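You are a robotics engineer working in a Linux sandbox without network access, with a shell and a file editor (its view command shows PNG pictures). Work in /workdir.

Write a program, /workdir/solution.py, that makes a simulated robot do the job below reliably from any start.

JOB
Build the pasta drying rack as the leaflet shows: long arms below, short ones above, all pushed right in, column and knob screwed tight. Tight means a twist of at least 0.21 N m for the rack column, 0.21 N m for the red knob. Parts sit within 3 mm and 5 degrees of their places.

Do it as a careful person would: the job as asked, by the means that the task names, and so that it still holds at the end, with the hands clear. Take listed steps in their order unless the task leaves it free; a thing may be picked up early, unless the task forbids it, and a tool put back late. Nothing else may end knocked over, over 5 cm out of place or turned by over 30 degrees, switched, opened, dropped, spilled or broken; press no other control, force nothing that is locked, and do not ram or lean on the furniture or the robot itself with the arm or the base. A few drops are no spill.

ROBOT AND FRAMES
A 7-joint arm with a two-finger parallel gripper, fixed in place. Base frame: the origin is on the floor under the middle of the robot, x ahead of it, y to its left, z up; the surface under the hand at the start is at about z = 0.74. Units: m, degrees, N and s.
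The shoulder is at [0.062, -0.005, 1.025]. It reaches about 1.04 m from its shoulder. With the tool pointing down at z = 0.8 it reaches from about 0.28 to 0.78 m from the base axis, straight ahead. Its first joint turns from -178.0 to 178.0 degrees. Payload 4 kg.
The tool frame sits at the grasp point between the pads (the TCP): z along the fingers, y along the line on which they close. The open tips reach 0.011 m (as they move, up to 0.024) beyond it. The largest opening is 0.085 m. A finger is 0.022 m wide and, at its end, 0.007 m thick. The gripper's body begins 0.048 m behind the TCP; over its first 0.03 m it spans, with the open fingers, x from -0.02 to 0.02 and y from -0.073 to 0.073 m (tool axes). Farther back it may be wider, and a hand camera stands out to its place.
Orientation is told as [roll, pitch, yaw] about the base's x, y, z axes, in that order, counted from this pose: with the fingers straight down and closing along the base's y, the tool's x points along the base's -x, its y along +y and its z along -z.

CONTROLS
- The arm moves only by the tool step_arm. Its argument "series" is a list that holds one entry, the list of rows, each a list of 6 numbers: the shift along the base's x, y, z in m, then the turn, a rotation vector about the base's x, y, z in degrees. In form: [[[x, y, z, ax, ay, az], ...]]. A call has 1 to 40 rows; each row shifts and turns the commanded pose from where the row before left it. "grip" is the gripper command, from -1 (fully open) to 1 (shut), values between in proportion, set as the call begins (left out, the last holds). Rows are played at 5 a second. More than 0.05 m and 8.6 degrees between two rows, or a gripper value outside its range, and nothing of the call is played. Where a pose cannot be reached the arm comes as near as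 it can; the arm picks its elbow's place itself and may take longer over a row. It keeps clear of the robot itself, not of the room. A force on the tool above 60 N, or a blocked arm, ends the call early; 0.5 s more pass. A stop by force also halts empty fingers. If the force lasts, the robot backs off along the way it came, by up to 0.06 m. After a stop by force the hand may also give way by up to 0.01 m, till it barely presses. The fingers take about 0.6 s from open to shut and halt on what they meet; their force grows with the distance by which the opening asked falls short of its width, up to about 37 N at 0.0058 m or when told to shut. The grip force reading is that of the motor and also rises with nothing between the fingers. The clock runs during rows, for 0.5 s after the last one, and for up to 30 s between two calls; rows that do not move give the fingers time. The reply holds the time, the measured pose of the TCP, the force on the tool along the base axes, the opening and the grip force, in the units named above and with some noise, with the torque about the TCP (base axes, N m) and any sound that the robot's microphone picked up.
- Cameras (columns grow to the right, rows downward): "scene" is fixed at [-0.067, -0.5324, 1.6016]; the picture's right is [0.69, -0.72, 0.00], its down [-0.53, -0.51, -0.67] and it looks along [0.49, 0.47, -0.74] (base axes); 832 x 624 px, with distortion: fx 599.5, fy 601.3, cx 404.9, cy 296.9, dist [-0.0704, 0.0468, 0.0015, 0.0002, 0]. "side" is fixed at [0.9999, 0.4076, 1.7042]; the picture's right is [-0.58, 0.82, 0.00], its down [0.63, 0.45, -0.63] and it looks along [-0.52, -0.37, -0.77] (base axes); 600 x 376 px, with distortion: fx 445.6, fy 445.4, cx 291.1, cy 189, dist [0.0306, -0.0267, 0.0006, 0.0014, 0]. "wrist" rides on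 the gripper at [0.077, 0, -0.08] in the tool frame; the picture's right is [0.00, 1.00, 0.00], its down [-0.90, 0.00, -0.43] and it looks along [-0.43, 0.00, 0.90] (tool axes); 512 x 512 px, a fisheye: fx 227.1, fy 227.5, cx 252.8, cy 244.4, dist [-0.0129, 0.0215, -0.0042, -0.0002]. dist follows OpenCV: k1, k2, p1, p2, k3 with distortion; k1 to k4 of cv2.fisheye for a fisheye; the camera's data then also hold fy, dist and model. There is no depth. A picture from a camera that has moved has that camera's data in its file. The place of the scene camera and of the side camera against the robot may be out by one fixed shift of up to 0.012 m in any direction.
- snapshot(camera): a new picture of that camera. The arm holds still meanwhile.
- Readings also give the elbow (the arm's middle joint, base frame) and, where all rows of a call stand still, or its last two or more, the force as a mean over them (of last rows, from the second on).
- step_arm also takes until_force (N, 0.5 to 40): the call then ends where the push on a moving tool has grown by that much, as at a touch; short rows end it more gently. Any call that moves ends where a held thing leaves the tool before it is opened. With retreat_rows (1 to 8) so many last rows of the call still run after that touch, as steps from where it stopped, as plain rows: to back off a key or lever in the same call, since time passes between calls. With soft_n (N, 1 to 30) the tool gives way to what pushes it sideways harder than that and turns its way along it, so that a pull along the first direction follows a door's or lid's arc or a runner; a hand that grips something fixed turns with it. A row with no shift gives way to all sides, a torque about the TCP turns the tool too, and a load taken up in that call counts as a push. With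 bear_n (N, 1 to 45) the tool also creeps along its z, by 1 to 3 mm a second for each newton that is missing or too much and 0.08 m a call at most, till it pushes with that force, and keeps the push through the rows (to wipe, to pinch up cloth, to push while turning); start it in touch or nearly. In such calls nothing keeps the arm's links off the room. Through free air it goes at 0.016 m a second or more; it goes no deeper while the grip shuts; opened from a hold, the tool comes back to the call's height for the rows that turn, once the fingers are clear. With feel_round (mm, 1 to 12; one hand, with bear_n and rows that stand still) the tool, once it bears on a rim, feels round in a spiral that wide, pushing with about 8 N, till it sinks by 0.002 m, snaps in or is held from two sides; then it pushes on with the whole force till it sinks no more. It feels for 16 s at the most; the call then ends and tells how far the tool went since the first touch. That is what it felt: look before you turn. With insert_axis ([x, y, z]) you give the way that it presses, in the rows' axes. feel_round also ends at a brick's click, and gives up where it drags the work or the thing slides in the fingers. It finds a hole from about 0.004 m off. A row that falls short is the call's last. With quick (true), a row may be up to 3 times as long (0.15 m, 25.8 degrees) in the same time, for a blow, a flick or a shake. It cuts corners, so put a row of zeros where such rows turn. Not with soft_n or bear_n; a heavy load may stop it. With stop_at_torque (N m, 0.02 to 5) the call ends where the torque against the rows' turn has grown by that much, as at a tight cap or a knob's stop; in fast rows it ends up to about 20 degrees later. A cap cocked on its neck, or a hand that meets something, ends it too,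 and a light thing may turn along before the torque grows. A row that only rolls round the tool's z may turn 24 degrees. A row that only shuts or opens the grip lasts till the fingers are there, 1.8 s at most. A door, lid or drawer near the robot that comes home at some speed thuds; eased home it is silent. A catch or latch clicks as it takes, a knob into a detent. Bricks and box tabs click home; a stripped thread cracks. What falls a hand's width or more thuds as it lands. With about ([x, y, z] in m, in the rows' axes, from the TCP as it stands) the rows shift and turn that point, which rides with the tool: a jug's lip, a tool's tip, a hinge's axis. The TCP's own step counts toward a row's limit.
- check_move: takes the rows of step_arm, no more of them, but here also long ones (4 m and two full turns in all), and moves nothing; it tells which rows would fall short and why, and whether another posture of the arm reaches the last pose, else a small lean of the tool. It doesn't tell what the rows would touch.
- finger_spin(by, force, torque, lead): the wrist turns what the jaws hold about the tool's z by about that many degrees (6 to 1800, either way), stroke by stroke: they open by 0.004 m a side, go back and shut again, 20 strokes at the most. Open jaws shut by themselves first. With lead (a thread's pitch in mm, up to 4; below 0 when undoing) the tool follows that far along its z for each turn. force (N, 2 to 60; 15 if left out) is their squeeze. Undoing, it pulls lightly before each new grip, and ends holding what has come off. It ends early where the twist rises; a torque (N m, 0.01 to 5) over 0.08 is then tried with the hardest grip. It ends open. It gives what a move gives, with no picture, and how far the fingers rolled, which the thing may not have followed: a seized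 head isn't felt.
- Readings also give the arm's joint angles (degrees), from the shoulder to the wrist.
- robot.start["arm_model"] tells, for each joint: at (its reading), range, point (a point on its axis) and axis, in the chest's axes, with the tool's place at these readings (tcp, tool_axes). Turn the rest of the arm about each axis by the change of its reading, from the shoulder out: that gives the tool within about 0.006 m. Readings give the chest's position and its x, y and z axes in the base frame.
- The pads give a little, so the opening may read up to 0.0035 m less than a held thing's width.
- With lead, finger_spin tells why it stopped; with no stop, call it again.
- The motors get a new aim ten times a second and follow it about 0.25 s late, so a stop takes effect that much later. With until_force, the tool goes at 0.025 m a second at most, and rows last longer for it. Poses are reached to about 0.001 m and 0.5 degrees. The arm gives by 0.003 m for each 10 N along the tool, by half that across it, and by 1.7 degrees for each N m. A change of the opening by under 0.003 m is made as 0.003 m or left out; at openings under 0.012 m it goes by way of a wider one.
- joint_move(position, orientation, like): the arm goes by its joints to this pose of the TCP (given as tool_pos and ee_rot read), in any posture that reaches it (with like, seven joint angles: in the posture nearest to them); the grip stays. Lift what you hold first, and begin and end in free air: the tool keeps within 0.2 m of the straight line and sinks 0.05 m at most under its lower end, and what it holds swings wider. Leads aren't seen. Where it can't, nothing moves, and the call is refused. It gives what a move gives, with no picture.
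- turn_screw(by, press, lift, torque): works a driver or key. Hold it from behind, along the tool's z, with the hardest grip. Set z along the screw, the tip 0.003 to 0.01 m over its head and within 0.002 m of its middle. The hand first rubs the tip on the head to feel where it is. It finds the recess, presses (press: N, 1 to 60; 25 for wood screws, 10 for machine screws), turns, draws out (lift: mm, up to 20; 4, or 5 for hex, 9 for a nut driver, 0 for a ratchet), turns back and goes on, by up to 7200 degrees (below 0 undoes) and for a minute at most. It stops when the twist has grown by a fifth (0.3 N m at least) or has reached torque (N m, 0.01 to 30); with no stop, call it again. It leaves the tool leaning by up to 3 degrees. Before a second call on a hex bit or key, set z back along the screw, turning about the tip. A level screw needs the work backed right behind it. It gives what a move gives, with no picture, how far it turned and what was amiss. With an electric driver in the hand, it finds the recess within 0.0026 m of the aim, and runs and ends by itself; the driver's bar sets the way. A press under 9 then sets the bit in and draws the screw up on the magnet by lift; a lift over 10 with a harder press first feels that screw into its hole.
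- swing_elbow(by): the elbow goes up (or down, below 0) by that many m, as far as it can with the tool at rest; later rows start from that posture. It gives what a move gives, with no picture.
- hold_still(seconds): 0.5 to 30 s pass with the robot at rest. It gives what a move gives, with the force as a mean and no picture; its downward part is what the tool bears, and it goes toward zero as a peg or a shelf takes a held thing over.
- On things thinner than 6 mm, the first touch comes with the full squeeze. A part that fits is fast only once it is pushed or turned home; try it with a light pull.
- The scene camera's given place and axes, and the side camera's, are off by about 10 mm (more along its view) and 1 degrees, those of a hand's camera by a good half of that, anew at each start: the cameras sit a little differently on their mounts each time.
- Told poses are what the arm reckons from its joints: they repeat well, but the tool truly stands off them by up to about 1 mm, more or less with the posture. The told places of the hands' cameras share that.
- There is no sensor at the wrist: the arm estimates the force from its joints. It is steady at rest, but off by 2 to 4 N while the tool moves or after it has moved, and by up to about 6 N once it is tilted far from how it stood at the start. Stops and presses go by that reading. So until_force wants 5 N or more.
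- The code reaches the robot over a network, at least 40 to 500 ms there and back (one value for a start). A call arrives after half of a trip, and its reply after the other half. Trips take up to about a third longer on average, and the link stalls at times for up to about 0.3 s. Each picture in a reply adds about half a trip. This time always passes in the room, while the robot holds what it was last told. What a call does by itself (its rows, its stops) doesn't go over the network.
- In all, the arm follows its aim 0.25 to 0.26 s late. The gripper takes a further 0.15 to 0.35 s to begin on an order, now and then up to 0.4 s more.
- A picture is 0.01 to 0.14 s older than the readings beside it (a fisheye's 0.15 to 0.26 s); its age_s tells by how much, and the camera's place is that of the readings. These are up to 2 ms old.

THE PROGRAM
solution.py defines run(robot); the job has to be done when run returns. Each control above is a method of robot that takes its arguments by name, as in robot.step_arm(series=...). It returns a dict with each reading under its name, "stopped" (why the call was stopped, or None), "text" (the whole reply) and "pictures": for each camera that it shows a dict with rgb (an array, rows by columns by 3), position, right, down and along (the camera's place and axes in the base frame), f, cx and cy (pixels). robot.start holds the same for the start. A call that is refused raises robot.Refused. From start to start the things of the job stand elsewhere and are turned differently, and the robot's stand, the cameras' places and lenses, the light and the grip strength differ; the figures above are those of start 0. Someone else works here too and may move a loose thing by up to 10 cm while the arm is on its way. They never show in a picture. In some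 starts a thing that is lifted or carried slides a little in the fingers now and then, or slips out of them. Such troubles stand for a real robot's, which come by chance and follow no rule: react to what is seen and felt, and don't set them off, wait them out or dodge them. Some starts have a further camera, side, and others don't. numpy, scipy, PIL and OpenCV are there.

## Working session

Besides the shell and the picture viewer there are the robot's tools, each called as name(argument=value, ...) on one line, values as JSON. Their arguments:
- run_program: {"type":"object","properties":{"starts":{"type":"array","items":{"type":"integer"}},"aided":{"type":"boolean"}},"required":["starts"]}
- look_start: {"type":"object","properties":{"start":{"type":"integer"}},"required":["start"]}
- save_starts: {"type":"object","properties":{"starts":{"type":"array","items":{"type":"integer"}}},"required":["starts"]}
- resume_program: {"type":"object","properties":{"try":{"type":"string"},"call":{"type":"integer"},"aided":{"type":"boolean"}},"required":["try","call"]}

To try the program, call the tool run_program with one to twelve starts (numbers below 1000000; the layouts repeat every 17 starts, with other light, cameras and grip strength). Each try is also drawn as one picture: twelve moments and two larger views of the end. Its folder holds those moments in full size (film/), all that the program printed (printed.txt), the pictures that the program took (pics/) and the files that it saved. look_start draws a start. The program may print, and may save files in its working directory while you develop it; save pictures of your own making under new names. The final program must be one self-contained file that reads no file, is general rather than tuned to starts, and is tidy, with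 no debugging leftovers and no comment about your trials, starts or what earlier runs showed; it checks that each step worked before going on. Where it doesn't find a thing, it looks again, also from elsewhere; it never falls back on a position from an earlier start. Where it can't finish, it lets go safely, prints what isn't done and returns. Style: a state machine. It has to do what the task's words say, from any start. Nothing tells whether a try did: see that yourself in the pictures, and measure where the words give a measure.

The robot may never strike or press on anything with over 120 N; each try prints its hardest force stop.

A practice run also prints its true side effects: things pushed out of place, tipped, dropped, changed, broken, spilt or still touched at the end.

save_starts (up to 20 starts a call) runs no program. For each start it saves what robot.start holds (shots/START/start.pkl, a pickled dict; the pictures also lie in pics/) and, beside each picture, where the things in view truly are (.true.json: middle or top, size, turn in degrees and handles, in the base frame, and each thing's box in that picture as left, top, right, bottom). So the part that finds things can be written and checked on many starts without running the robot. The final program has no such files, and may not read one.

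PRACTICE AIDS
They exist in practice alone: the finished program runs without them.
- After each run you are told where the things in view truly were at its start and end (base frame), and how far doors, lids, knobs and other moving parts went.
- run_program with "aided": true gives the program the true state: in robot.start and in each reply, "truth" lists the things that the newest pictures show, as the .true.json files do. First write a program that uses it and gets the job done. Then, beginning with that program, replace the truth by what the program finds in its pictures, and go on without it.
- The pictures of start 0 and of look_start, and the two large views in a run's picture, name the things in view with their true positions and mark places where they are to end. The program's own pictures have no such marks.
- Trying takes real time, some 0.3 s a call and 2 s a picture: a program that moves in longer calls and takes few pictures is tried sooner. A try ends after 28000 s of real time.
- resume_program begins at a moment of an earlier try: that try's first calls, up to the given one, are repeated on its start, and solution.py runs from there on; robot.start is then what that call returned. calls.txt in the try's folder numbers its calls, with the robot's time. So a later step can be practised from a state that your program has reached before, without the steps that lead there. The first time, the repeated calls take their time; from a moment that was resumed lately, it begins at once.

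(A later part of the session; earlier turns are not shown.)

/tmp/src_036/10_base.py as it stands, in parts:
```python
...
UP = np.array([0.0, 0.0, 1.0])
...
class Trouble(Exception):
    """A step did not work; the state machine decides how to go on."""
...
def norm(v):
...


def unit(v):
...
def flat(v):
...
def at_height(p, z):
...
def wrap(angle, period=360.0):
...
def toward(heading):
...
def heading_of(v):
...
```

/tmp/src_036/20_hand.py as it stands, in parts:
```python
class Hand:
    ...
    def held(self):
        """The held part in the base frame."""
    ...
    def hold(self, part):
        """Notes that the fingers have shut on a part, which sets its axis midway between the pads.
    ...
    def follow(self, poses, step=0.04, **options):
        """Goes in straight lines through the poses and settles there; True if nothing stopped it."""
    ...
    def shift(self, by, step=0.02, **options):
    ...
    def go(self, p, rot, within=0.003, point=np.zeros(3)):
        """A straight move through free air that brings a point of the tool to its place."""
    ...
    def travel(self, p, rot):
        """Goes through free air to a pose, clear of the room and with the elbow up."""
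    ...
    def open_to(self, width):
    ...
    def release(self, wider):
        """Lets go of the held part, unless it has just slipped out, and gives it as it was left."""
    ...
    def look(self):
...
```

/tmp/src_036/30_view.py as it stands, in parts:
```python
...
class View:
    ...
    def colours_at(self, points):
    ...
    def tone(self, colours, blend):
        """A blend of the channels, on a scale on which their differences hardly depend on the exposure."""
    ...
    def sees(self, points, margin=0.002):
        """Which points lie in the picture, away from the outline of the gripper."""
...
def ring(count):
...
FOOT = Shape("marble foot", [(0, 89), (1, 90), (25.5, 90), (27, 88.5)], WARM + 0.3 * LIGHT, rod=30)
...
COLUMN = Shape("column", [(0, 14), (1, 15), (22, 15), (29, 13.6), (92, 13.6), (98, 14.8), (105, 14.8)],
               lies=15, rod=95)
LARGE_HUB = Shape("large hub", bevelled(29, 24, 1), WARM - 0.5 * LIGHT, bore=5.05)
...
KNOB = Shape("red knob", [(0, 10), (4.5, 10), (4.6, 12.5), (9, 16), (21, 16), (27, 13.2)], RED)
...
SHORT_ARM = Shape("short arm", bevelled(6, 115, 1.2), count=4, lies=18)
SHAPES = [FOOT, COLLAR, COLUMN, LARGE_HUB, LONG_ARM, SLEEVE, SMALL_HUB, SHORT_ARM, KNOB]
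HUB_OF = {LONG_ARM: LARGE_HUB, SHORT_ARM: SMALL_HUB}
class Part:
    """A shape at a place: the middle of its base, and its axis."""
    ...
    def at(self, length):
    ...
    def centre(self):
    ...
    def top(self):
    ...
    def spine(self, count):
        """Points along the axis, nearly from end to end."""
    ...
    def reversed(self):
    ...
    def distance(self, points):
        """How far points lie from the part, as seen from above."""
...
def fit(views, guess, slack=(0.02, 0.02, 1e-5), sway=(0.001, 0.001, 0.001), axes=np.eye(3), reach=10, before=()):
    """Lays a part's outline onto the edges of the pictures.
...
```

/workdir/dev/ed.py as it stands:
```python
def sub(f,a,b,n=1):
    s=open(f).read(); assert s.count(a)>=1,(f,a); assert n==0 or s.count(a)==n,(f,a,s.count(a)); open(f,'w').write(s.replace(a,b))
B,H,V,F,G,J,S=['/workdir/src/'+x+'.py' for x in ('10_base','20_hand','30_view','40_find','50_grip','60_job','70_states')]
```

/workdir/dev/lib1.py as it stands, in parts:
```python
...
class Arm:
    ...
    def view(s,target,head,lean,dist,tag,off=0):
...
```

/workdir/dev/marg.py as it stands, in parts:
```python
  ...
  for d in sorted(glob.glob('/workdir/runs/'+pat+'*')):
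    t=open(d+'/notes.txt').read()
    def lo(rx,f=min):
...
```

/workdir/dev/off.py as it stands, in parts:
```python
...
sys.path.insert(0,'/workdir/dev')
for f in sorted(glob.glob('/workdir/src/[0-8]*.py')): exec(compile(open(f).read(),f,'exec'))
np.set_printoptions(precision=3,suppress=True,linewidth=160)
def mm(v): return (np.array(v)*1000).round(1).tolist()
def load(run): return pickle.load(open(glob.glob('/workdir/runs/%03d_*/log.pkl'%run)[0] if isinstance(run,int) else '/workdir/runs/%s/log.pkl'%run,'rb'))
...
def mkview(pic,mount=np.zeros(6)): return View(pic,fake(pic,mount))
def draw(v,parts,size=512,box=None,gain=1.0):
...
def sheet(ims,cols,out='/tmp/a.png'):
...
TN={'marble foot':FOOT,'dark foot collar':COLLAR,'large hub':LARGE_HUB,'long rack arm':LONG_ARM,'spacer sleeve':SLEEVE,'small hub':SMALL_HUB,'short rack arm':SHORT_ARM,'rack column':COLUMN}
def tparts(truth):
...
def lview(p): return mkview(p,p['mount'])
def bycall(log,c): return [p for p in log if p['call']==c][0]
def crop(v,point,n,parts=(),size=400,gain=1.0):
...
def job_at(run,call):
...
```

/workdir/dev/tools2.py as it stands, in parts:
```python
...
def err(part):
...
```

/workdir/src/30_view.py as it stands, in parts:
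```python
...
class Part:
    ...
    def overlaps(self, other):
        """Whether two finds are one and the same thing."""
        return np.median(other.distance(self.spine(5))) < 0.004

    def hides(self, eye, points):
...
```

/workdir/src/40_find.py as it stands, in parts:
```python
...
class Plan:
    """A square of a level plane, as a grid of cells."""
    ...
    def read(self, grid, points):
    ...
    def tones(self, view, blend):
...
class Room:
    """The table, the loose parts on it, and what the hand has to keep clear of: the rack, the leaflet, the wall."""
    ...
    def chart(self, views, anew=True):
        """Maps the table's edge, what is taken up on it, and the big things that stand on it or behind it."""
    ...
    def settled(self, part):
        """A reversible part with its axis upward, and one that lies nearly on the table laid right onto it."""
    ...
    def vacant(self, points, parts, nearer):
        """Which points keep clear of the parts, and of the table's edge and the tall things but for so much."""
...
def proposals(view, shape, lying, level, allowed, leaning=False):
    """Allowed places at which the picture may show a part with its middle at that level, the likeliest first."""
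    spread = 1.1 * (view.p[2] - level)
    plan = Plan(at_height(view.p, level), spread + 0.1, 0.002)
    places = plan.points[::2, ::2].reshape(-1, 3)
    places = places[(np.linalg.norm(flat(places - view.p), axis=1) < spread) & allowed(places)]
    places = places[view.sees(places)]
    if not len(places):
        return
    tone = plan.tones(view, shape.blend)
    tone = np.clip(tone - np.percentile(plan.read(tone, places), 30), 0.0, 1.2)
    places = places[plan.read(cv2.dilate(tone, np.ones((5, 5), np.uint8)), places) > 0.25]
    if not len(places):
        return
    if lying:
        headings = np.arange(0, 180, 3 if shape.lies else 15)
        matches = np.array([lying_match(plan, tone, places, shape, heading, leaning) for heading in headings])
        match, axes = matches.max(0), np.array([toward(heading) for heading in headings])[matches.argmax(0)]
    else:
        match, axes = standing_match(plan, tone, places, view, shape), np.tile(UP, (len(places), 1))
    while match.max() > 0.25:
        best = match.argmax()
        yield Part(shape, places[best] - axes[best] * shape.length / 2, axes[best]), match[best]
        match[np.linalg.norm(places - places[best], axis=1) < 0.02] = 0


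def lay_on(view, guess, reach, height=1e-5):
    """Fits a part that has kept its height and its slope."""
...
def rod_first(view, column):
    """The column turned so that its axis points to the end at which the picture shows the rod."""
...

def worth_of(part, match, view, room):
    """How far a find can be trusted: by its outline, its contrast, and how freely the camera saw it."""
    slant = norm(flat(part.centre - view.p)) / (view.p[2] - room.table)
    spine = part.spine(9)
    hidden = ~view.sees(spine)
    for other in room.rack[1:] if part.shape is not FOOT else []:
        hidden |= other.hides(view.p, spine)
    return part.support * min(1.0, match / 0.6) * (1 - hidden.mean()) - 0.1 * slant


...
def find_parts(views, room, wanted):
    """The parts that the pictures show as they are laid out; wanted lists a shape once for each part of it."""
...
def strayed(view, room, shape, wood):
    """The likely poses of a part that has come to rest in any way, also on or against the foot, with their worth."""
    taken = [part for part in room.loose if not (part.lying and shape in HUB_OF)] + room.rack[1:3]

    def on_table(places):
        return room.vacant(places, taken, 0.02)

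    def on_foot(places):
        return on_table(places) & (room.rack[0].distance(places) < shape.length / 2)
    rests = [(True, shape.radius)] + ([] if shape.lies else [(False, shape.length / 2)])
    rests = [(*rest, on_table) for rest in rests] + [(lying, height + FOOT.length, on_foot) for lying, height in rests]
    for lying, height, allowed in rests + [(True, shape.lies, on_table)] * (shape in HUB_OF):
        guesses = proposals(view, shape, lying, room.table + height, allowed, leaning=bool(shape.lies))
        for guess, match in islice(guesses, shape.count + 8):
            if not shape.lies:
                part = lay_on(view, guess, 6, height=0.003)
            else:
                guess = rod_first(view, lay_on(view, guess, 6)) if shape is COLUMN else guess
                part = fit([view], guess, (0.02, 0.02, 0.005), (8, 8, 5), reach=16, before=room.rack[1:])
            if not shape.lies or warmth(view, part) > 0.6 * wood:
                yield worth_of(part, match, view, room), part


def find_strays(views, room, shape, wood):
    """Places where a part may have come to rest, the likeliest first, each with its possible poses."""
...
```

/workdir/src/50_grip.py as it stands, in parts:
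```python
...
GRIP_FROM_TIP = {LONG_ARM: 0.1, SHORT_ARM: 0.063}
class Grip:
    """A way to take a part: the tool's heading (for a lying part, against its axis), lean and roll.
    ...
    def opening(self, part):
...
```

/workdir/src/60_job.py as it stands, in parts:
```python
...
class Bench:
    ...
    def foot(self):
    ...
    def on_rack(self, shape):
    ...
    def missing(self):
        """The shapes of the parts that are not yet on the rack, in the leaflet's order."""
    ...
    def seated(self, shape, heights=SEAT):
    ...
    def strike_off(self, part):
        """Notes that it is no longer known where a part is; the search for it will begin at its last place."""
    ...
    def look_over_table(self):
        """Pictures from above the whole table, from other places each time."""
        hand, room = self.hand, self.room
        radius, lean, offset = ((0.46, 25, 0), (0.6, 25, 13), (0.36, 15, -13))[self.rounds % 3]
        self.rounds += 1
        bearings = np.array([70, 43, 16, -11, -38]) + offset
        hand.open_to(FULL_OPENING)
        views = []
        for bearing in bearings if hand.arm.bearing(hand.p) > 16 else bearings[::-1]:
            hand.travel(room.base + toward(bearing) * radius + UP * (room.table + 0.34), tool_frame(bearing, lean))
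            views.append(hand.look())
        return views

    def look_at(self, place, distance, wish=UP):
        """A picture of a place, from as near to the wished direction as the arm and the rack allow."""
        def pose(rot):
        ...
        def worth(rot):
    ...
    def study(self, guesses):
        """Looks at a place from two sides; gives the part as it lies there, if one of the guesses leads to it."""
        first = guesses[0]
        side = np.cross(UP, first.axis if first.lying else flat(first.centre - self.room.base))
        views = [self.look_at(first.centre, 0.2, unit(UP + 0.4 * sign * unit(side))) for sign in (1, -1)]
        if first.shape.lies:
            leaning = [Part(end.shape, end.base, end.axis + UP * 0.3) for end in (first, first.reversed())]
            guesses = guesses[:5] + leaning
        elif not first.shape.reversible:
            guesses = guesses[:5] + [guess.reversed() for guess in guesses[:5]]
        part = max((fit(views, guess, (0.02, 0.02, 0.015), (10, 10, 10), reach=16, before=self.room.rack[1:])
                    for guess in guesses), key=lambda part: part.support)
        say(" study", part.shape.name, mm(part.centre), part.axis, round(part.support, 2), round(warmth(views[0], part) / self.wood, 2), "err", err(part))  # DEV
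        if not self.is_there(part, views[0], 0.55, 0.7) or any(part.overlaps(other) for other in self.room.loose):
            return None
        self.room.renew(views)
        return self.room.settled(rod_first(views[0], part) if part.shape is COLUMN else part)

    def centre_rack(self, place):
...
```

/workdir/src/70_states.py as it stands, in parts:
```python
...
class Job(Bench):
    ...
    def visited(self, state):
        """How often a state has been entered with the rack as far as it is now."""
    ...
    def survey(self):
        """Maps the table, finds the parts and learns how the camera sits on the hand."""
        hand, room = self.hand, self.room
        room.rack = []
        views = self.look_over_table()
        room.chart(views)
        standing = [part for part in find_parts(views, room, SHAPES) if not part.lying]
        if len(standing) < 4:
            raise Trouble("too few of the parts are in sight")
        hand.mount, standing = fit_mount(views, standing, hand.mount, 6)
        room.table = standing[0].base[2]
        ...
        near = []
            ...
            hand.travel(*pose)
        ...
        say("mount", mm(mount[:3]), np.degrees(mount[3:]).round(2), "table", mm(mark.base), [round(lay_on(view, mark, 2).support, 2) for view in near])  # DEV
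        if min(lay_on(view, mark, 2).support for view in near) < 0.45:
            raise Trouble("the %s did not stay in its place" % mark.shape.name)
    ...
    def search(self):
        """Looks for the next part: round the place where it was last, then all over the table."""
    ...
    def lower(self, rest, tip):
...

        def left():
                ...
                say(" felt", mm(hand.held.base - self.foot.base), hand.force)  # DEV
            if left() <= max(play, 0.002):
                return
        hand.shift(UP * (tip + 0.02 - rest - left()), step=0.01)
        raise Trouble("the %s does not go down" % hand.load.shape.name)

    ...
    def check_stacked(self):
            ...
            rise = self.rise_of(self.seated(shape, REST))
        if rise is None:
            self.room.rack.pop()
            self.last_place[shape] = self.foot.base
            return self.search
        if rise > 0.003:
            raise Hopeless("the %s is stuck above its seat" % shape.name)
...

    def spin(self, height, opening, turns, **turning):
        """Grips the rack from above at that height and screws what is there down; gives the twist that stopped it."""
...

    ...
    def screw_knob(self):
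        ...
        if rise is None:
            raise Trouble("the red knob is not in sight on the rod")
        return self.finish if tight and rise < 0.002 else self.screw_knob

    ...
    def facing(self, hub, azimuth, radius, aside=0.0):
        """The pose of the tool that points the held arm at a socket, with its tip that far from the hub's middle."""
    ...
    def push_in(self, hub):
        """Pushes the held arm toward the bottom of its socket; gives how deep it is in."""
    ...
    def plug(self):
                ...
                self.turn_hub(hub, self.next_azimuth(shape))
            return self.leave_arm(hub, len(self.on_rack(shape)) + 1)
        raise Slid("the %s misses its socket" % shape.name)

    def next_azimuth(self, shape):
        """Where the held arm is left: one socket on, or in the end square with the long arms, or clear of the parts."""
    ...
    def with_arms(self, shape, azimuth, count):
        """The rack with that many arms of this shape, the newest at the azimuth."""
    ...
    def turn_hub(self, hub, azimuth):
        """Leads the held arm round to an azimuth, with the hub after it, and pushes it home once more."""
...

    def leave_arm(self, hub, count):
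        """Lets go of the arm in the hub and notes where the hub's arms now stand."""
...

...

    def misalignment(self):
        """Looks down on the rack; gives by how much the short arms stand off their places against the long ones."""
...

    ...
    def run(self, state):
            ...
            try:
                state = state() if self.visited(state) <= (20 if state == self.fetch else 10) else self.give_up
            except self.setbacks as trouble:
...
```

```bash
cd /workdir; cat > /tmp/e.py <<'E'
exec(open('/workdir/dev/off.py').read())
ims=[]
for r,a,b in ((66,25,40),(81,28,43),(79,0,14)):
    log=load('038_start%d'%r)
    ps=[p for p in log if a<=p['call']<=b][:5]
    views=[lview(p) for p in ps]
    room=Room(job_at('038_start%d'%r,0).room.base)
    room.chart(views)
    parts=find_parts(views,room,SHAPES)
    print(r,[p['call'] for p in ps],[(x.shape.name,mm(x.centre)[:2],round(x.support,2)) for x in parts])
    print('   true',[(t['name'],mm(t['centre'])[:2]) for t in ps[2]['truth'] if t['name'] in TN and not TN[t['name']].lies])
    ims+=[draw(v,parts,380) for v in views]
sheet(ims,5)
E
python3 /tmp/e.py
```

```text
66 [28, 31, 33, 35, 37] [('marble foot', [396.5, 378.4], 0.0), ('long arm', [190.2, 596.4], 0.0), ('short arm', [617.3, 227.5], 0.0), ('column', [826.0, 27.7], 0.0), ('red knob', [765.6, 232.9], 0.0), ('large hub', [757.3, 78.2], 0.0), ('small hub', [427.3, 156.1], 0.0), ('spacer sleeve', [568.6, 440.4], 0.0)]
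   true [('marble foot', [391.0, 380.0]), ('dark foot collar', [422.0, 154.0]), ('large hub', [752.0, 83.0]), ('spacer sleeve', [562.0, 441.0]), ('small hub', [466.0, 108.0])]
81 [31, 34, 37, 40, 42] [('marble foot', [471.0, 254.6], 0.0), ('long arm', [475.8, 489.2], 0.0), ('short arm', [463.9, -23.8], 0.0), ('column', [599.0, -170.4], 0.0), ('red knob', [588.7, -30.5], 0.0), ('spacer sleeve', [459.5, -146.7], 0.0)]
   true [('marble foot', [468.0, 253.0]), ('dark foot collar', [300.0, 27.0]), ('large hub', [312.0, -167.0]), ('spacer sleeve', [397.0, -235.0]), ('small hub', [335.0, -291.0])]
79 [3, 5, 8, 11, 14] [('marble foot', [410.4, 379.1], 0.0), ('long arm', [126.6, 541.7], 0.0), ('short arm', [551.7, 65.3], 0.0), ('column', [845.1, 117.7], 0.0), ('red knob', [694.9, 250.9], 0.0), ('large hub', [655.2, 124.5], 0.0), ('collar', [277.9, 246.0], 0.0), ('small hub', [483.2, 168.2], 0.0), ('spacer sleeve', [618.1, 43.6], 0.0)]
   true [('marble foot', [412.0, 378.0]), ('dark foot collar', [282.0, 245.0]), ('large hub', [656.0, 123.0]), ('spacer sleeve', [494.0, 176.0]), ('small hub', [331.0, 177.0])]
```

View /tmp/a.png

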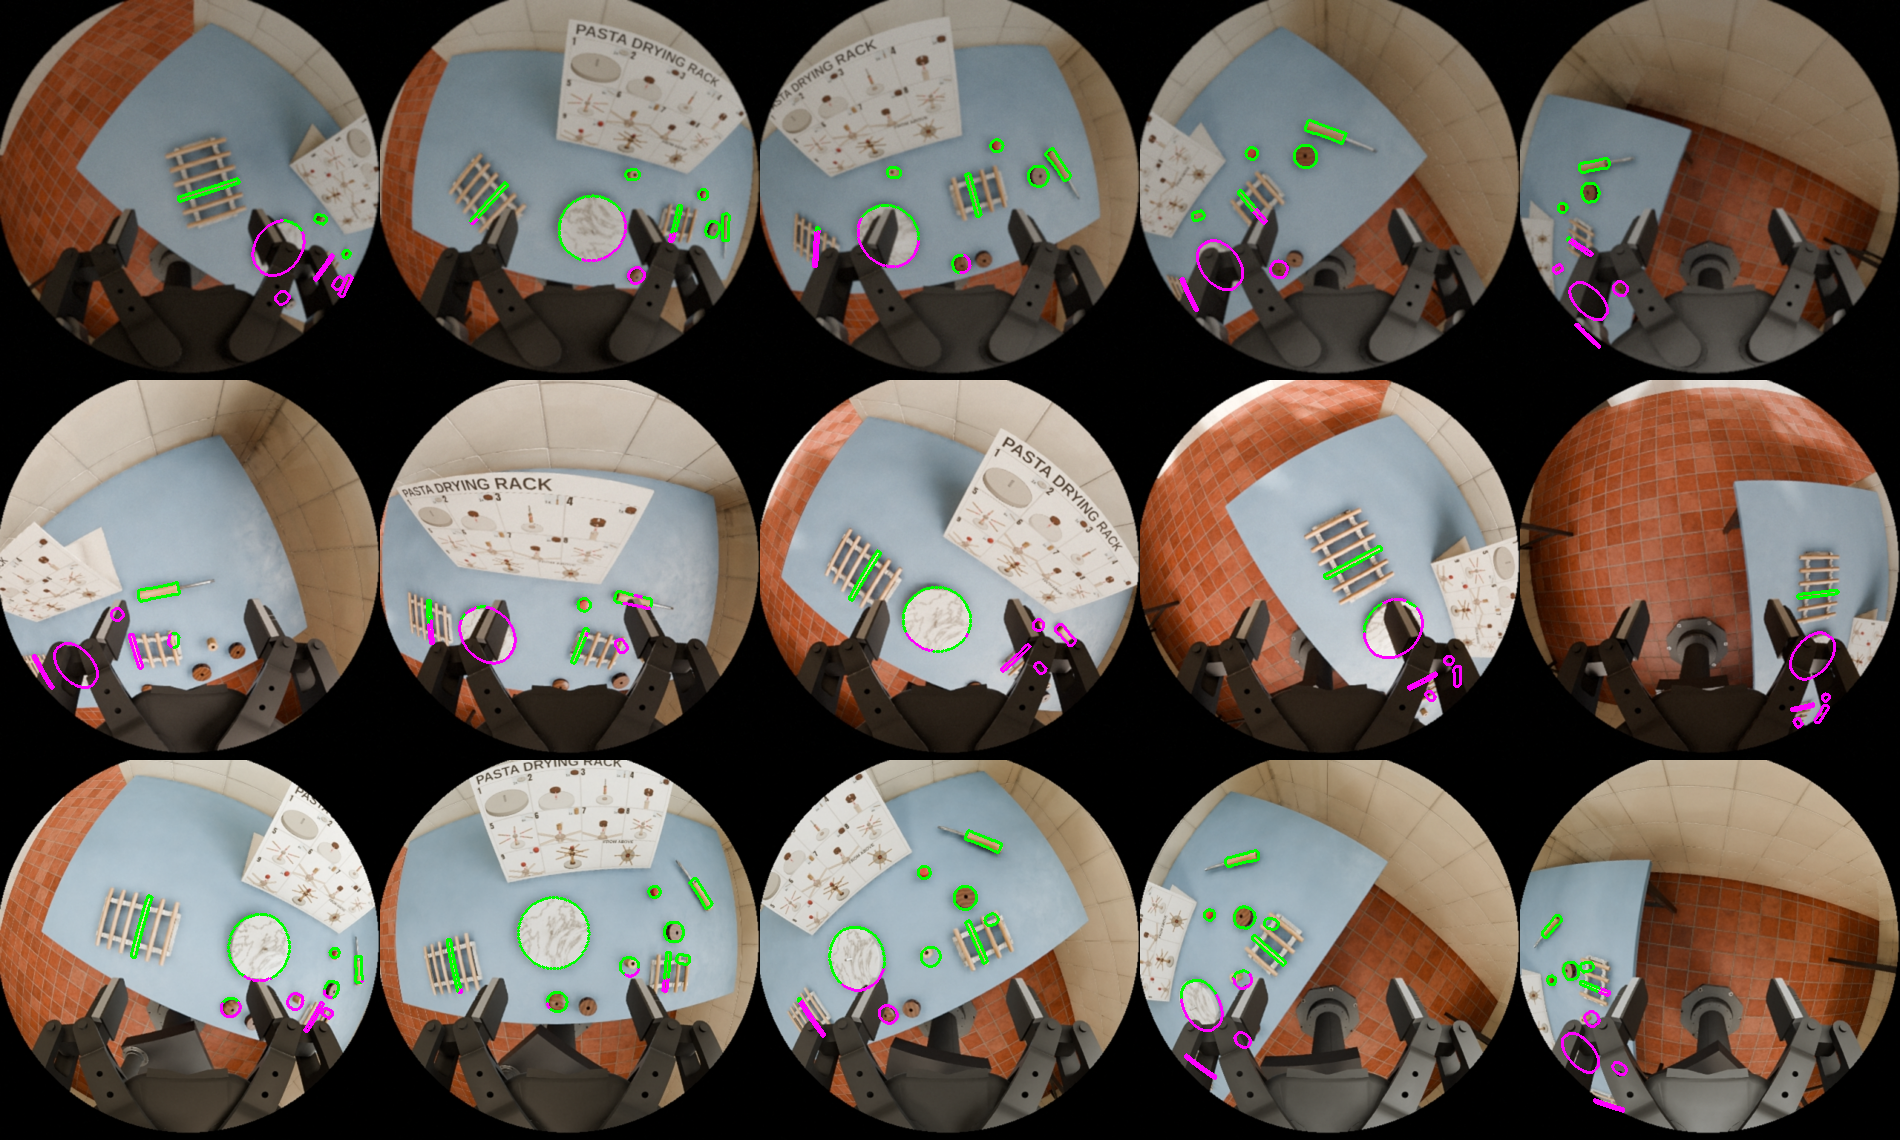

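```bash
cd /workdir; rm -rf /tmp/src_038; cp -r src /tmp/src_038; cat > /tmp/ed1.py <<'E'
exec(open('/workdir/dev/ed.py').read())
# survey
sub(J,"((0.46, 25, 0), (0.6, 25, 13), (0.36, 15, -13))","((0.46, 25, 0), (0.38, 17, -13), (0.6, 25, 13))")
sub(S,"find_parts(views, room, SHAPES) if not part.lying","find_parts(views, room, self.missing()) if not part.lying")
sub(S,"for view in near) < 0.45:","for view in near) < 0.6:")
# which way up
sub(F,'''def worth_of(part''','''def bore_down(view, knob):
    """A standing knob turned so that its base is the end at which the picture shows the bore, or shows none."""
    upright = knob if knob.axis[2] > 0 else knob.reversed()
    middle, rim = (view.colours_at(upright.top + ring(16) * radius)[:, 0] for radius in (0.002, 0.008))
    return upright.reversed() if middle.mean() < 0.6 * np.median(rim) else upright


def worth_of(part''')
sub(J,'''        if first.shape.lies:
            leaning = [Part(end.shape, end.base, end.axis + UP * 0.3) for end in (first, first.reversed())]
            guesses = guesses[:5] + leaning
        elif not first.shape.reversible:
            guesses = guesses[:5] + [guess.reversed() for guess in guesses[:5]]
        part = max((fit(views, guess, (0.02, 0.02, 0.015), (10, 10, 10), reach=16, before=self.room.rack[1:])
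                    for guess in guesses), key=lambda part: part.support)
''','''        if shape.lies:
            others = [Part(shape, end.base, end.axis + UP * 0.3) for end in (first, first.reversed())]
        else:
            others = [Part(shape, first.centre - axis * shape.length / 2, axis) for axis in (UP, -UP, *ring(12))]
        part = max((fit(views, guess, (0.02, 0.02, 0.015), (10, 10, 10), reach=16, before=self.room.rack[1:])
                    for guess in guesses[:5] + others), key=lambda part: part.support)
''')
sub(J,"        first = guesses[0]\n","        first, shape = guesses[0], guesses[0].shape\n")
sub(J,'''        return self.room.settled(rod_first(views[0], part) if part.shape is COLUMN else part)
''','''        if shape is KNOB and not part.lying:
            return bore_down(views[0], part)
        return self.room.settled(rod_first(views[0], part) if shape is COLUMN else part)
''')
# on the cradle
sub(V,'''        """Whether two finds are one and the same thing."""
        return np.median(other.distance(self.spine(5))) < 0.004
''','''        """Whether two finds are one and the same thing; another part may rest on arms."""
        return np.median(other.distance(self.spine(5))) < 0.004 and (self.shape in HUB_OF or other.shape not in HUB_OF)
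''')
sub(F,'''    """The likely poses of a part that has come to rest in any way, also on or against the foot, with their worth."""
    taken = [part for part in room.loose if not (part.lying and shape in HUB_OF)] + room.rack[1:3]
''','''    """The likely poses of a part that has come to rest in any way, also on the foot or a cradle, with their worth."""
    taken = [part for part in room.loose if part.shape not in HUB_OF] + room.rack[1:3]
''')
sub(F,'''    rests = [(True, shape.radius)] + ([] if shape.lies else [(False, shape.length / 2)])
    rests = [(*rest, on_table) for rest in rests] + [(lying, height + FOOT.length, on_foot) for lying, height in rests]
    for lying, height, allowed in rests + [(True, shape.lies, on_table)] * (shape in HUB_OF):
        guesses = proposals(view, shape, lying, room.table + height, allowed, leaning=bool(shape.lies))
''','''
    def on_cradle(places):
        return on_table(places) & np.any([arm.distance(places) < max(shape.length / 2, 0.02) for arm in room.notches], 0)
    rests = [(True, shape.radius)] + ([] if shape.lies else [(False, shape.length / 2)])
    floors = (0.0, on_table), (FOOT.length, on_foot), (0.012 if shape in HUB_OF else 0.02, on_cradle)
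    for (floor, allowed), (lying, height) in product(floors, rests):
        guesses = proposals(view, shape, lying, room.table + floor + height, allowed, leaning=bool(shape.lies))
''')
E
python3 /tmp/ed1.py; cat > /tmp/e.py <<'E'
exec(open('/workdir/dev/off.py').read())
import time
def redo(run,c0,csearch,cstudy):
    log=load(run); job=job_at(run,c0); room=job.room; shape=job.missing()[0]
    views=[lview(bycall(log,c)) for c in csearch]
    t=time.time(); found=find_strays(views,room,shape,job.wood)
    print(run,shape.name,round(time.time()-t,1),[(mm(g[0].centre),g[0].lying,round(g[0].support,2)) for g in found[:4]])
    if cstudy:
        vs=[lview(bycall(log,c)) for c in cstudy]; job.look_at=lambda *a,**k: vs.pop(0)
        t=time.time(); p=job.study(found[0]); print('  ->',p and (mm(p.centre),p.axis),round(time.time()-t,1))
for r in (81,70,72,82):
    print([(p['call'],p['where'][-2]) for p in load('038_start%d'%r) if p['where'][-2] in ('search','study')][-60:][:60] if r==82 else [(p['call'],p['where'][-2]) for p in load('038_start%d'%r) if p['where'][-2] in ('search','study') and p['call']>{81:625,70:478,72:517}[r]][:3])
E
python3 /tmp/e.py | cut -c1-300
```

```text
[(630, 'search'), (632, 'study'), (634, 'study')]
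[(483, 'search'), (485, 'study'), (487, 'study')]
[(522, 'search'), (524, 'study'), (526, 'study')]
[(126, 'search'), (128, 'study'), (130, 'study'), (132, 'study'), (134, 'study'), (136, 'study'), (138, 'study'), (141, 'search'), (143, 'search'), (145, 'search'), (148, 'search'), (151, 'search'), (153, 'study'), (155, 'study'), (157, 'study'), (160, 'study'), (170, 'search'), (172, 'study'), (174
```

```bash
cd /workdir; cat > dev/strays.py <<'E'
import sys
src=sys.argv[1]
exec(open('/workdir/dev/off.py').read().replace('/workdir/src/',src+'/'))
import re,time
def say(*a): pass
ranks=[]
for d in sorted(glob.glob('/workdir/runs/03[68]_*')):
    run=d.split('/')[-1]; log=load(run); notes=open(d+'/notes.txt').read()
    for c in map(int,re.findall(r'\[(\d+)\] CKPT STATE search',notes)):
        try: job=job_at(run,c)
        except Exception as e: continue
        shape=job.missing()[0]; ps=[p for p in log if p['call']>c]
        if not ps or ps[0]['where'][-2]!='search': continue
        p=ps[0]; v=lview(p)
        if shape is KNOB:
            m=re.search(r'study red knob \[(.*?)\]',notes[notes.index('[%d] CKPT STATE search'%c):]); 
            if not m: continue
            true=[np.array(eval(m.group(1)))/1000]
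        else:
            true=[np.array(t['centre']) for t in p['truth'] if TN.get(t['name']) is shape and t['centre'][2]<0.85 and t['centre'][2]>0.7]
        job.room.chart([v],anew=False); t=time.time()
        found=find_strays([v],job.room,shape,job.wood)
        r=[k for k,g in enumerate(found) if any(norm(flat(g[0].at(shape.extent/2)-x))<0.03 for x in true)]
        ranks.append((run[-2:],c,shape.name,r[0] if r else None,len(found),round(time.time()-t,1)))
print(len(ranks),'first',sum(r[3]==0 for r in ranks),'top3',sum(r[3] is not None and r[3]<3 for r in ranks),'time',np.mean([r[-1] for r in ranks]))
print([r for r in ranks if r[3]!=0])
E
(python3 dev/strays.py /tmp/src_038 > /tmp/old.txt 2>&1 &) ; python3 dev/strays.py /workdir/src; sleep 5; cat /tmp/old.txt; cat >> /tmp/e.py <<'E'
redo('038_start81',627,[630],[632,634]); redo('038_start70',480,[483],[485,487]); redo('038_start72',519,[522],[524,526]); redo('038_start82',123,[126],None)
E
python3 /tmp/e.py | tail -n +5 | cut -c1-300
```

```text
143 first 122 top3 131 time 3.0384615384615383
[('51', 230, 'long arm', 2, 3, 4.6), ('52', 343, 'spacer sleeve', None, 7, 1.6), ('53', 286, 'long arm', 4, 5, 3.5), ('56', 387, 'short arm', 1, 6, 5.3), ('57', 349, 'long arm', None, 0, 2.7), ('58', 454, 'short arm', 2, 3, 1.8), ('59', 386, 'short arm', 2, 4, 4.2), ('59', 467, 'short arm', 2, 3, 2.0), ('61', 119, 'large hub', 1, 12, 1.7), ('67', 300, 'spacer sleeve', None, 7, 2.3), ('68', 34, 'collar', None, 10, 1.9), ('68', 172, 'large hub', None, 11, 1.8), ('72', 610, 'red knob', None, 0, 1.0), ('74', 372, 'spacer sleeve', 2, 12, 1.8), ('74', 413, 'small hub', None, 9, 1.8), ('76', 286, 'long arm', 2, 5, 4.9), ('76', 393, 'spacer sleeve', 1, 11, 2.2), ('77', 109, 'large hub', None, 13, 2.0), ('80', 303, 'long arm', None,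 0, 2.4), ('82', 123, 'large hub', None, 10, 1.5), ('82', 167, 'large hub', None, 10, 1.0)]
038_start81 red knob 0.7 [([621.4, -30.3, 753.3], np.False_, 0.89), ([243.7, 88.2, 753.7], np.False_, 0.53), ([243.8, 119.9, 754.0], np.False_, 0.39), ([244.0, 171.3, 754.0], np.False_, 0.68)]
 study red knob [621.6, -29.6, 753.0] [-0.02  -0.04   0.999] 0.76 0.88 err 
  -> ([621.6, -29.6, 753.0], array([ 0.02 ,  0.04 , -0.999])) 2.1
038_start70 red knob 1.1 [([337.7, 125.7, 755.1], np.False_, 0.76), ([502.5, 98.6, 778.2], np.True_, 0.31), ([527.8, 134.7, 778.3], np.True_, 0.26), ([347.9, 201.0, 785.3], np.True_, 0.35)]
 study red knob [339.8, 126.6, 758.4] [ 0.223 -0.975 -0.01 ] 0.77 1.36 err 
  -> ([339.8, 126.6, 758.2], array([ 0.223, -0.975, -0.   ])) 2.1
038_start72 red knob 0.5 [([589.4, 428.4, 751.4], np.False_, 0.79)]
 study red knob [589.3, 429.2, 751.0] [0.008 0.015 1.   ] 0.74 1.21 err 
  -> ([589.3, 429.2, 751.0], array([-0.008, -0.015, -1.   ])) 3.0
038_start82 large hub 1.4 [([516.6, 223.6, 789.1], np.True_, 0.31), ([420.4, 344.8, 796.3], np.True_, 0.29), ([501.4, 202.1, 769.3], np.True_, 0.25), ([547.9, 260.7, 769.3], np.True_, 0.2)]
```

```bash
cd /workdir; cat /tmp/old.txt; cat > /tmp/e.py <<'E'
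exec(open('/workdir/dev/off.py').read())
log=load('038_start82'); ims=[]
h=Part(LARGE_HUB,[0.548,0.186,0.764])
for c in (126,145,148,170):
    v=lview(bycall(log,c)); f=lay_on(v,h,6,0.003); print(c,f.support,mm(f.centre)); ims.append(crop(v,h.centre,160,[],400))
    level=h.centre[2]; plan=Plan(at_height(v.p,level),0.6,0.002); tone=plan.tones(v,LARGE_HUB.blend)
    print(np.round([plan.read(tone,h.centre+toward(20)*r) for r in np.arange(-0.06,0.061,0.008)],2), np.percentile(tone[v.sees(plan.points)],30))
log=load('038_start70')
k=Part(KNOB,np.array([339.8, 126.6, 758.2])/1000-np.array([ 0.223, -0.975, -0.   ])*0.0135,[ 0.223, -0.975, -0.   ])
for c in (485,487): ims.append(crop(lview(bycall(log,c)),k.centre,80,[k],400))
sheet(ims,3)
E
python3 /tmp/e.py
```

```text
143 first 123 top3 131 time 3.2412587412587412
[('51', 230, 'long arm', 1, 2, 4.4), ('52', 343, 'spacer sleeve', None, 0, 1.1), ('53', 286, 'long arm', 4, 5, 5.0), ('55', 506, 'short arm', 1, 5, 6.3), ('56', 387, 'short arm', 1, 5, 4.5), ('57', 349, 'long arm', None, 0, 5.4), ('58', 454, 'short arm', 2, 3, 4.6), ('59', 386, 'short arm', 2, 4, 4.7), ('59', 467, 'short arm', 2, 3, 4.2), ('67', 300, 'spacer sleeve', None, 0, 1.6), ('68', 34, 'collar', None, 5, 1.4), ('68', 172, 'large hub', None, 6, 1.9), ('72', 610, 'red knob', None, 0, 0.6), ('74', 372, 'spacer sleeve', 1, 5, 1.1), ('74', 413, 'small hub', None, 3, 1.3), ('76', 286, 'long arm', 2, 5, 4.0), ('77', 109, 'large hub', None, 9, 1.4), ('80', 303, 'long arm', None, 0, 2.9), ('82', 123, 'large hub', None, 6, 0.8), ('82', 167, 'large hub', None, 8, 0.7)]
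126 0.807704921158849 [547.4, 185.8, 775.1]
[-0.88 -0.8  -0.7  -0.41  1.25  1.6   1.45  1.54  1.39  1.43  1.47  1.47  1.31  0.52  0.14 -0.09] -0.67191607
145 0.7700487719015199 [546.8, 186.3, 775.2]
[-0.74 -0.72 -0.64 -0.42  1.5   1.64  1.52  1.71  1.44  1.52  1.61  1.6   1.21  0.69  0.14 -0.01] -0.45301843
148 0.9333946216284355 [549.4, 187.8, 776.0]
[-0.24  0.14 -0.09  0.17  0.88  0.75  0.67  0.67  0.68  0.68  0.68  0.7   0.46 -0.12 -0.12  0.57] -0.13611344
170 0.7851035378757101 [547.7, 184.3, 773.3]
[-0.74 -0.67 -0.59 -0.34  1.43  1.52  1.4   1.5   1.27  1.34  1.38  1.25  1.1   0.43  0.39 -0.06] -0.64043015
```

View /tmp/a.png

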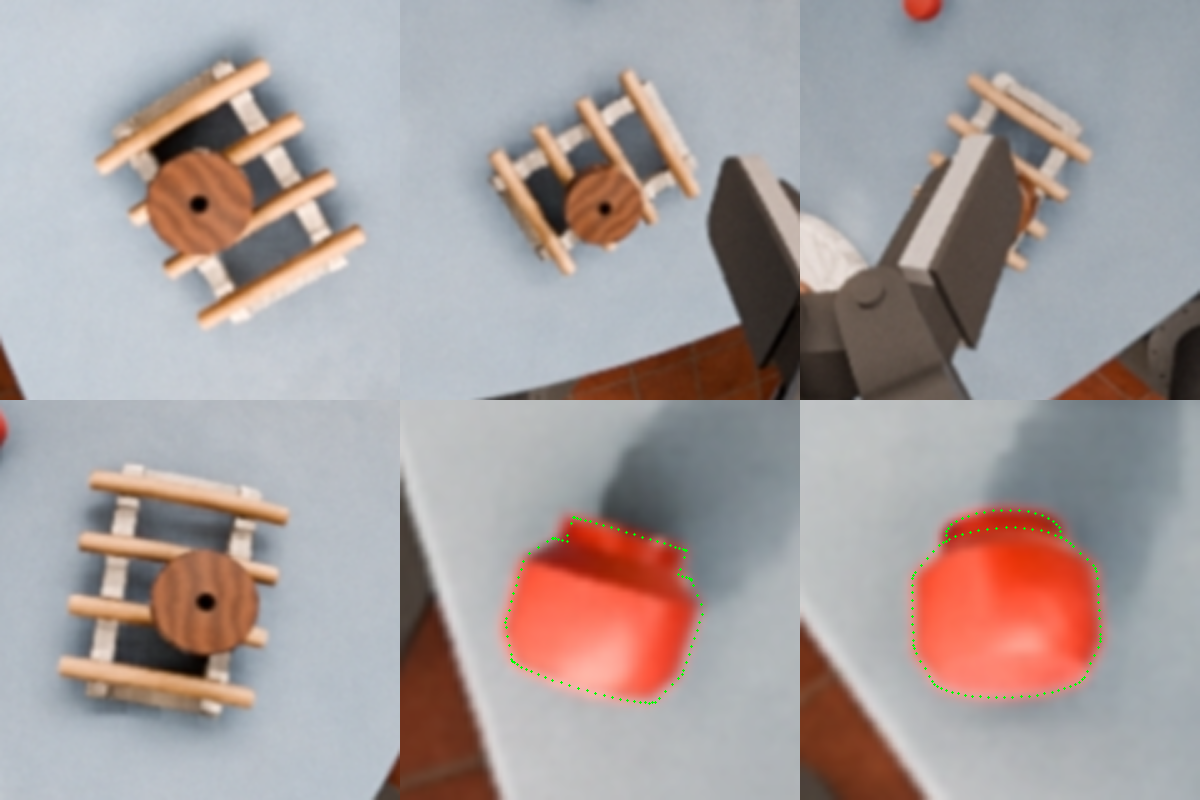

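```bash
cd /workdir; cat > /tmp/e.py <<'E'
exec(open('/workdir/dev/off.py').read())
log=load('038_start82'); job=job_at('038_start82',123); room=job.room
h=Part(LARGE_HUB,[0.548,0.186,0.764]); v=lview(bycall(log,126))
pl=h.centre[None]
print(room.vacant(pl,[],0.02),[round(float(a.distance(pl)[0]),3) for a in room.notches])
for g,m in islice(proposals(v,LARGE_HUB,False,0.772,lambda p:np.linalg.norm(flat(p-h.centre),axis=1)<0.1),5): print(mm(g.centre),m)
plan=Plan(at_height(v.p,0.772),0.6,0.002); tone=plan.tones(v,LARGE_HUB.blend)
print(np.round(plan.read(tone,h.centre+ring(16)*0.035),1),np.round(plan.read(tone,h.centre+ring(16)*0.02),1))
E
python3 /tmp/e.py
```

```text
[ True] [0.575, 0.5, 0.537, 0.465, 0.612, 0.423, 0.021, 0.005, 0.044, 0.059]
[580.7, 150.1, 772.0] 0.26595053
[580.7, 226.1, 772.0] 0.26066828
[540.7, 246.1, 772.0] 0.26055548
[ 0.5  1.3  0.2  0.4  1.6  0.5  0.9  1.3  0.2 -0.4  0.3 -0.3  0.6  0.9  0.   0. ] [1.3 1.5 1.5 1.5 1.5 1.6 1.6 1.7 1.6 1.6 1.6 1.6 1.6 1.5 1.4 1.4]
```

```bash
cd /workdir; python3 - <<'E'
exec(open('/workdir/dev/ed.py').read())
sub(F,"30), 0.0, 1.2)","30), 0.0, 1.2 if shape.lies else 2.0)")
E
cat > dev/surveys.py <<'E'
import sys
src=sys.argv[1]
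exec(open('/workdir/dev/off.py').read().replace('/workdir/src/',src+'/'))
import re,time
def say(*a): pass
bad=[];n=0
for d in sorted(glob.glob('/workdir/runs/03[4568]_*')):
    run=d.split('/')[-1]
    try: log=load(run); job=job_at(run,0)
    except Exception: continue
    ps=log[:5]; mount=[p['mount'] for p in log if p['rack'] and len(p['loose'])][0]
    for m,tol in ((np.zeros(6),0.02),(mount,0.008)):
        views=[mkview(p,m) for p in ps]; room=Room(job.room.base); room.chart(views); n+=1
        job.room=room
        parts=find_parts(views,room,job.missing()); true={}
        for p in ps:
            for t in tparts(p['truth']): true[t.shape.name,tuple((t.centre*100).round())]=t
        wrong=[x.shape.name for x in parts if x.shape is not KNOB and not any(t.shape is x.shape and norm(flat(t.at(t.shape.extent/2)-x.at(t.shape.extent/2)))<tol for t in true.values())]
        if wrong or len(parts)<17: bad.append((run[-2:],tol,len(parts),wrong))
print(n,bad)
E
(python3 dev/surveys.py /tmp/src_038 > /tmp/old.txt 2>&1 &) ; python3 dev/surveys.py /workdir/src; sleep 15; cat /tmp/old.txt
```

```text
Still running in the background as job /tmp/bash_jobs.1000/5ecf672a34b8 (pid 11996).
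```

```bash
cd /workdir; grep -h -B1 "felt" runs/03[3-6]_*/notes.txt runs/038_start{66,67,68,74,76,77,79,80,82}/notes.txt | cut -c1-120 | head -40; cat > /tmp/ed2.py <<'E'
exec(open('/workdir/dev/ed.py').read())
sub(S,'''            if left() <= max(play, 0.002):
                return
''','''            if norm(flat(hand.held.base - self.foot.base)) > 0.006:
                break
            if left() <= max(play, 0.002):
                return
''')
sub(S,'''        if rise is None:
            self.room.rack.pop()
            self.last_place[shape] = self.foot.base
            return self.search
''','''        if rise is None:
            return self.fallen_off
''')
sub(S,'''    def spin(self''','''    def fallen_off(self):
        """Notes that the last part has not stayed on the rack."""
        self.strike_off(self.room.rack.pop())
        return self.search

    def spin(self''')
sub(S,'''            raise Trouble("the red knob is not in sight on the rod")
''','''            return self.screw_knob if tight else self.fallen_off
''')
s=open(S).read()
a=s.index('    def leave_arm(self'); b=s.index('    def misalignment(self')
s=s[:a]+'''    def leave_arm(self, hub, count, ahead=0.0):
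        """Lets go of the arm in the hub and notes where the hub's arms now stand, the last so far ahead of it."""
        arm = self.hand.release(0.012)
        self.centre_rack(hub.centre)
        self.room.rack = self.with_arms(arm.shape, heading_of(-arm.axis) + ahead, count)
        self.hand.shift(UP * 0.035)

    def standing_out(self, home, allowed):
        """Looks square on at the outer end of an arm of the rack; gives how far it stands out, if it is there."""
        side, out = np.cross(UP, home.axis), np.inf
        for sign in (1, -1):
            view = self.look_at(home.top, 0.15, unit(UP + 0.35 * sign * side))
            seen = fit([view], home, (0.01, 0.004, 0.004), (0.001, 3, 3), np.column_stack([home.axis, side, UP]),
                       reach=24, before=[part for part in self.room.rack if part is not home])
            say(" arm out by", mm((seen.top - home.top) @ home.axis), "droop", mm(seen.top[2] - home.top[2]), "turn", round(wrap(heading_of(seen.axis) - heading_of(home.axis)), 1), round(seen.support, 2), "err", err(home))  # DEV
            out = min(out, (seen.top - home.top) @ home.axis if seen.support > 0.35 else np.inf)
            if out < allowed:
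                break
        return out

    def check_arm(self):
        """Looks whether the last arm is right in."""
        arm, allowed = self.room.rack[-1], 0.0025 if self.visited(self.press_arm) else 0.0013
        out = self.standing_out(arm, allowed)
        if out < allowed:
            return self.fetch if arm.shape in self.missing() else self.inspect
        return self.press_arm if out < np.inf else self.fallen_off

    def inspect(self):
        """Looks whether the other arms of a full hub have stayed right in; one that has not becomes the last."""
        shape, allowed = self.room.rack[-1].shape, 0.0018 + 0.0004 * self.visited(self.inspect)
        for arm in self.on_rack(shape)[:-1]:
            if self.standing_out(arm, allowed) >= allowed:
                self.room.rack = self.with_arms(shape, heading_of(arm.axis), shape.count)
                return self.bring_round
        return self.align if shape is SHORT_ARM else self.fetch

    def lead_arm(self, home, azimuth):
        """Takes an arm of the rack again, sets it level, pushes it home and leads it round to an azimuth."""
        hand, hub = self.hand, self.seated(HUB_OF[home.shape])
        grip = Grip(180, 20, 0, GRIP_FROM_TIP[home.shape], air=0.1)
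        hand.open_to(grip.opening(home))
        hand.travel(*grip.pose(home, 0.04))
        axes = np.column_stack([home.axis, np.cross(UP, home.axis), UP])
        arm = fit([hand.look()], Part(home.shape, home.base, home.axis - UP * 0.045), (0.01, 0.004, 1e-5),
                  (0.001, 0.001, 3), axes, reach=16, before=[hub])
        say(" regrip", round(arm.support, 2), "err", err(arm))  # DEV
        if arm.support < 0.35:
            return
        hand.go(*grip.pose(arm, 0.02), within=0.001)
        hand.shift(grip.pose(arm)[0] - hand.p, step=0.01, until_force=8)
        hand.open_to(0.0)
        hand.hold(arm)
        with suppress(Dropped):
            hand.follow([self.facing(hub, heading_of(arm.axis), norm(arm.base - hub.centre))])
            self.push_in(hub)
            self.turn_hub(hub, azimuth)
        self.leave_arm(hub, len(self.on_rack(arm.shape)), heading_of(self.room.rack[-1].axis) - heading_of(home.axis))

    def bring_round(self):
        """Turns the hub on by its arms, socket by socket, until that of the last arm stands at the station."""
        last = self.room.rack[-1]
        nearest = max(self.on_rack(last.shape), key=lambda arm: arm.axis @ toward(self.station))
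        if nearest is last:
            return self.check_arm
        self.lead_arm(nearest, self.station + self.pitch)
        return self.bring_round

    def press_arm(self):
        """Pushes the last arm home once more, and turns a full hub to its place."""
        arm = self.room.rack[-1]
        self.lead_arm(arm, heading_of(arm.axis) if arm.shape in self.missing() else self.next_azimuth(arm.shape))
        return self.check_arm

'''+s[b:]
open(S,'w').write(s)
sub(S,'''            return self.leave_arm(hub, len(self.on_rack(shape)) + 1)
''','''            self.leave_arm(hub, len(self.on_rack(shape)) + 1)
            return self.check_arm
''')
sub(S,"(20 if state == self.fetch else 10)","(20 if state in (self.fetch, self.bring_round) else 10)")
E
python3 /tmp/ed2.py; cat /tmp/bash_jobs.1000/5ecf672a34b8/stdout
```

```text
[96]  lowered [-1.0, 0.0, 56.8] [ 0.8 -2.3  1.7]
[97]  felt [-2.3, 1.5, 30.5] [-0.76  0.05  8.13]
--
[119]  lowered [-0.1, -0.1, 56.4] [ 1.4 -1.8  1. ]
[120]  felt [-0.8, -2.0, 55.2] [ 1.4  -1.33  8.32]
[121]  lowered [-1.2, -2.0, 54.9] [ 2.5 -1.4  1.7]
[122]  felt [0.5, -5.0, 46.9] [ 1.62 -0.65  8.59]
--
[366]  lowered [0.5, 0.9, 232.7] [ 1.9 -1.1  2.5]
[367]  felt [-1.7, 0.5, 209.4] [ 0.95 -0.66  8.75]
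--
[123]  lowered [0.2, 0.3, 232.3] [ 0.8  0.6 -0.2]
[124]  felt [0.9, -0.7, 152.4] [ 1.54 -2.43 -0.28]
--
[68]  lowered [0.1, 0.6, 56.9] [-1.1 -3.4  0.8]
[69]  felt [-0.9, 0.4, 49.7] [ 0.04 -2.72  5.81]
--
[280]  lowered [0.5, -0.0, 233.3] [-1.3 -2.3  0.5]
[281]  felt [-0.9, 0.6, 174.1] [-1.44 -2.72  5.42]
--
[303]  lowered [0.4, 0.1, 232.9] [ 0.7 -3.   0.7]
[304]  felt [-1.4, -0.3, 209.9] [-0.41 -2.34  6.73]
--
[43]  lowered [-0.6, 0.1, 55.5] [ 1.8 -0.2  1.3]
[44]  felt [1.7, -0.6, 25.5] [ 2.79 -1.4   7.21]
--
[434]  lowered [0.6, 0.4, 245.0] [-3.84 -2.49  6.08]
[435]  felt [0.1, 0.6, 241.2] [-2.07 -2.97  8.4 ]
--
[41]  lowered [-0.2, -0.7, 57.0] [ 0.8 -1.   0.9]
[42]  felt [1.4, -2.7, 25.7] [ 0.22 -1.55  7.24]
--
[60]  lowered [-0.6, -0.7, 57.1] [ 0.3 -1.6 -2.1]
[61]  felt [0.3, 3.2, 49.3] [ 0.21 -2.67  4.21]
--
[315]  lowered [0.3, 0.3, 230.4] [ 0.9 -1.6  0.5]
[316]  felt [-1.4, 0.6, 208.3] [0.61 0.86 7.68]
--
[60]  lowered [1.3, 1.9, 59.5] [-0.8 -2.4  3.8]
[61]  felt [-1.2, 1.7, 48.4] [-2.89 -1.26  9.76]
```

```bash
cd /workdir; cat /tmp/old.txt; cat /tmp/bash_jobs.1000/5ecf672a34b8/std*; ps aux --sort=-%cpu | head -5 | cut -c1-200
```

```text
USER       PID %CPU %MEM    VSZ   RSS TTY      STAT START   TIME COMMAND
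root         1  0.3  0.3  68028 14900 ?        S<Ll Dec29   4:57 /process_api --firecracker-init --addr 0.0.0.0:2024 --max-ws-buffer-size 32768 --block-local-connections --log-vsock-port 5002 --contro
```

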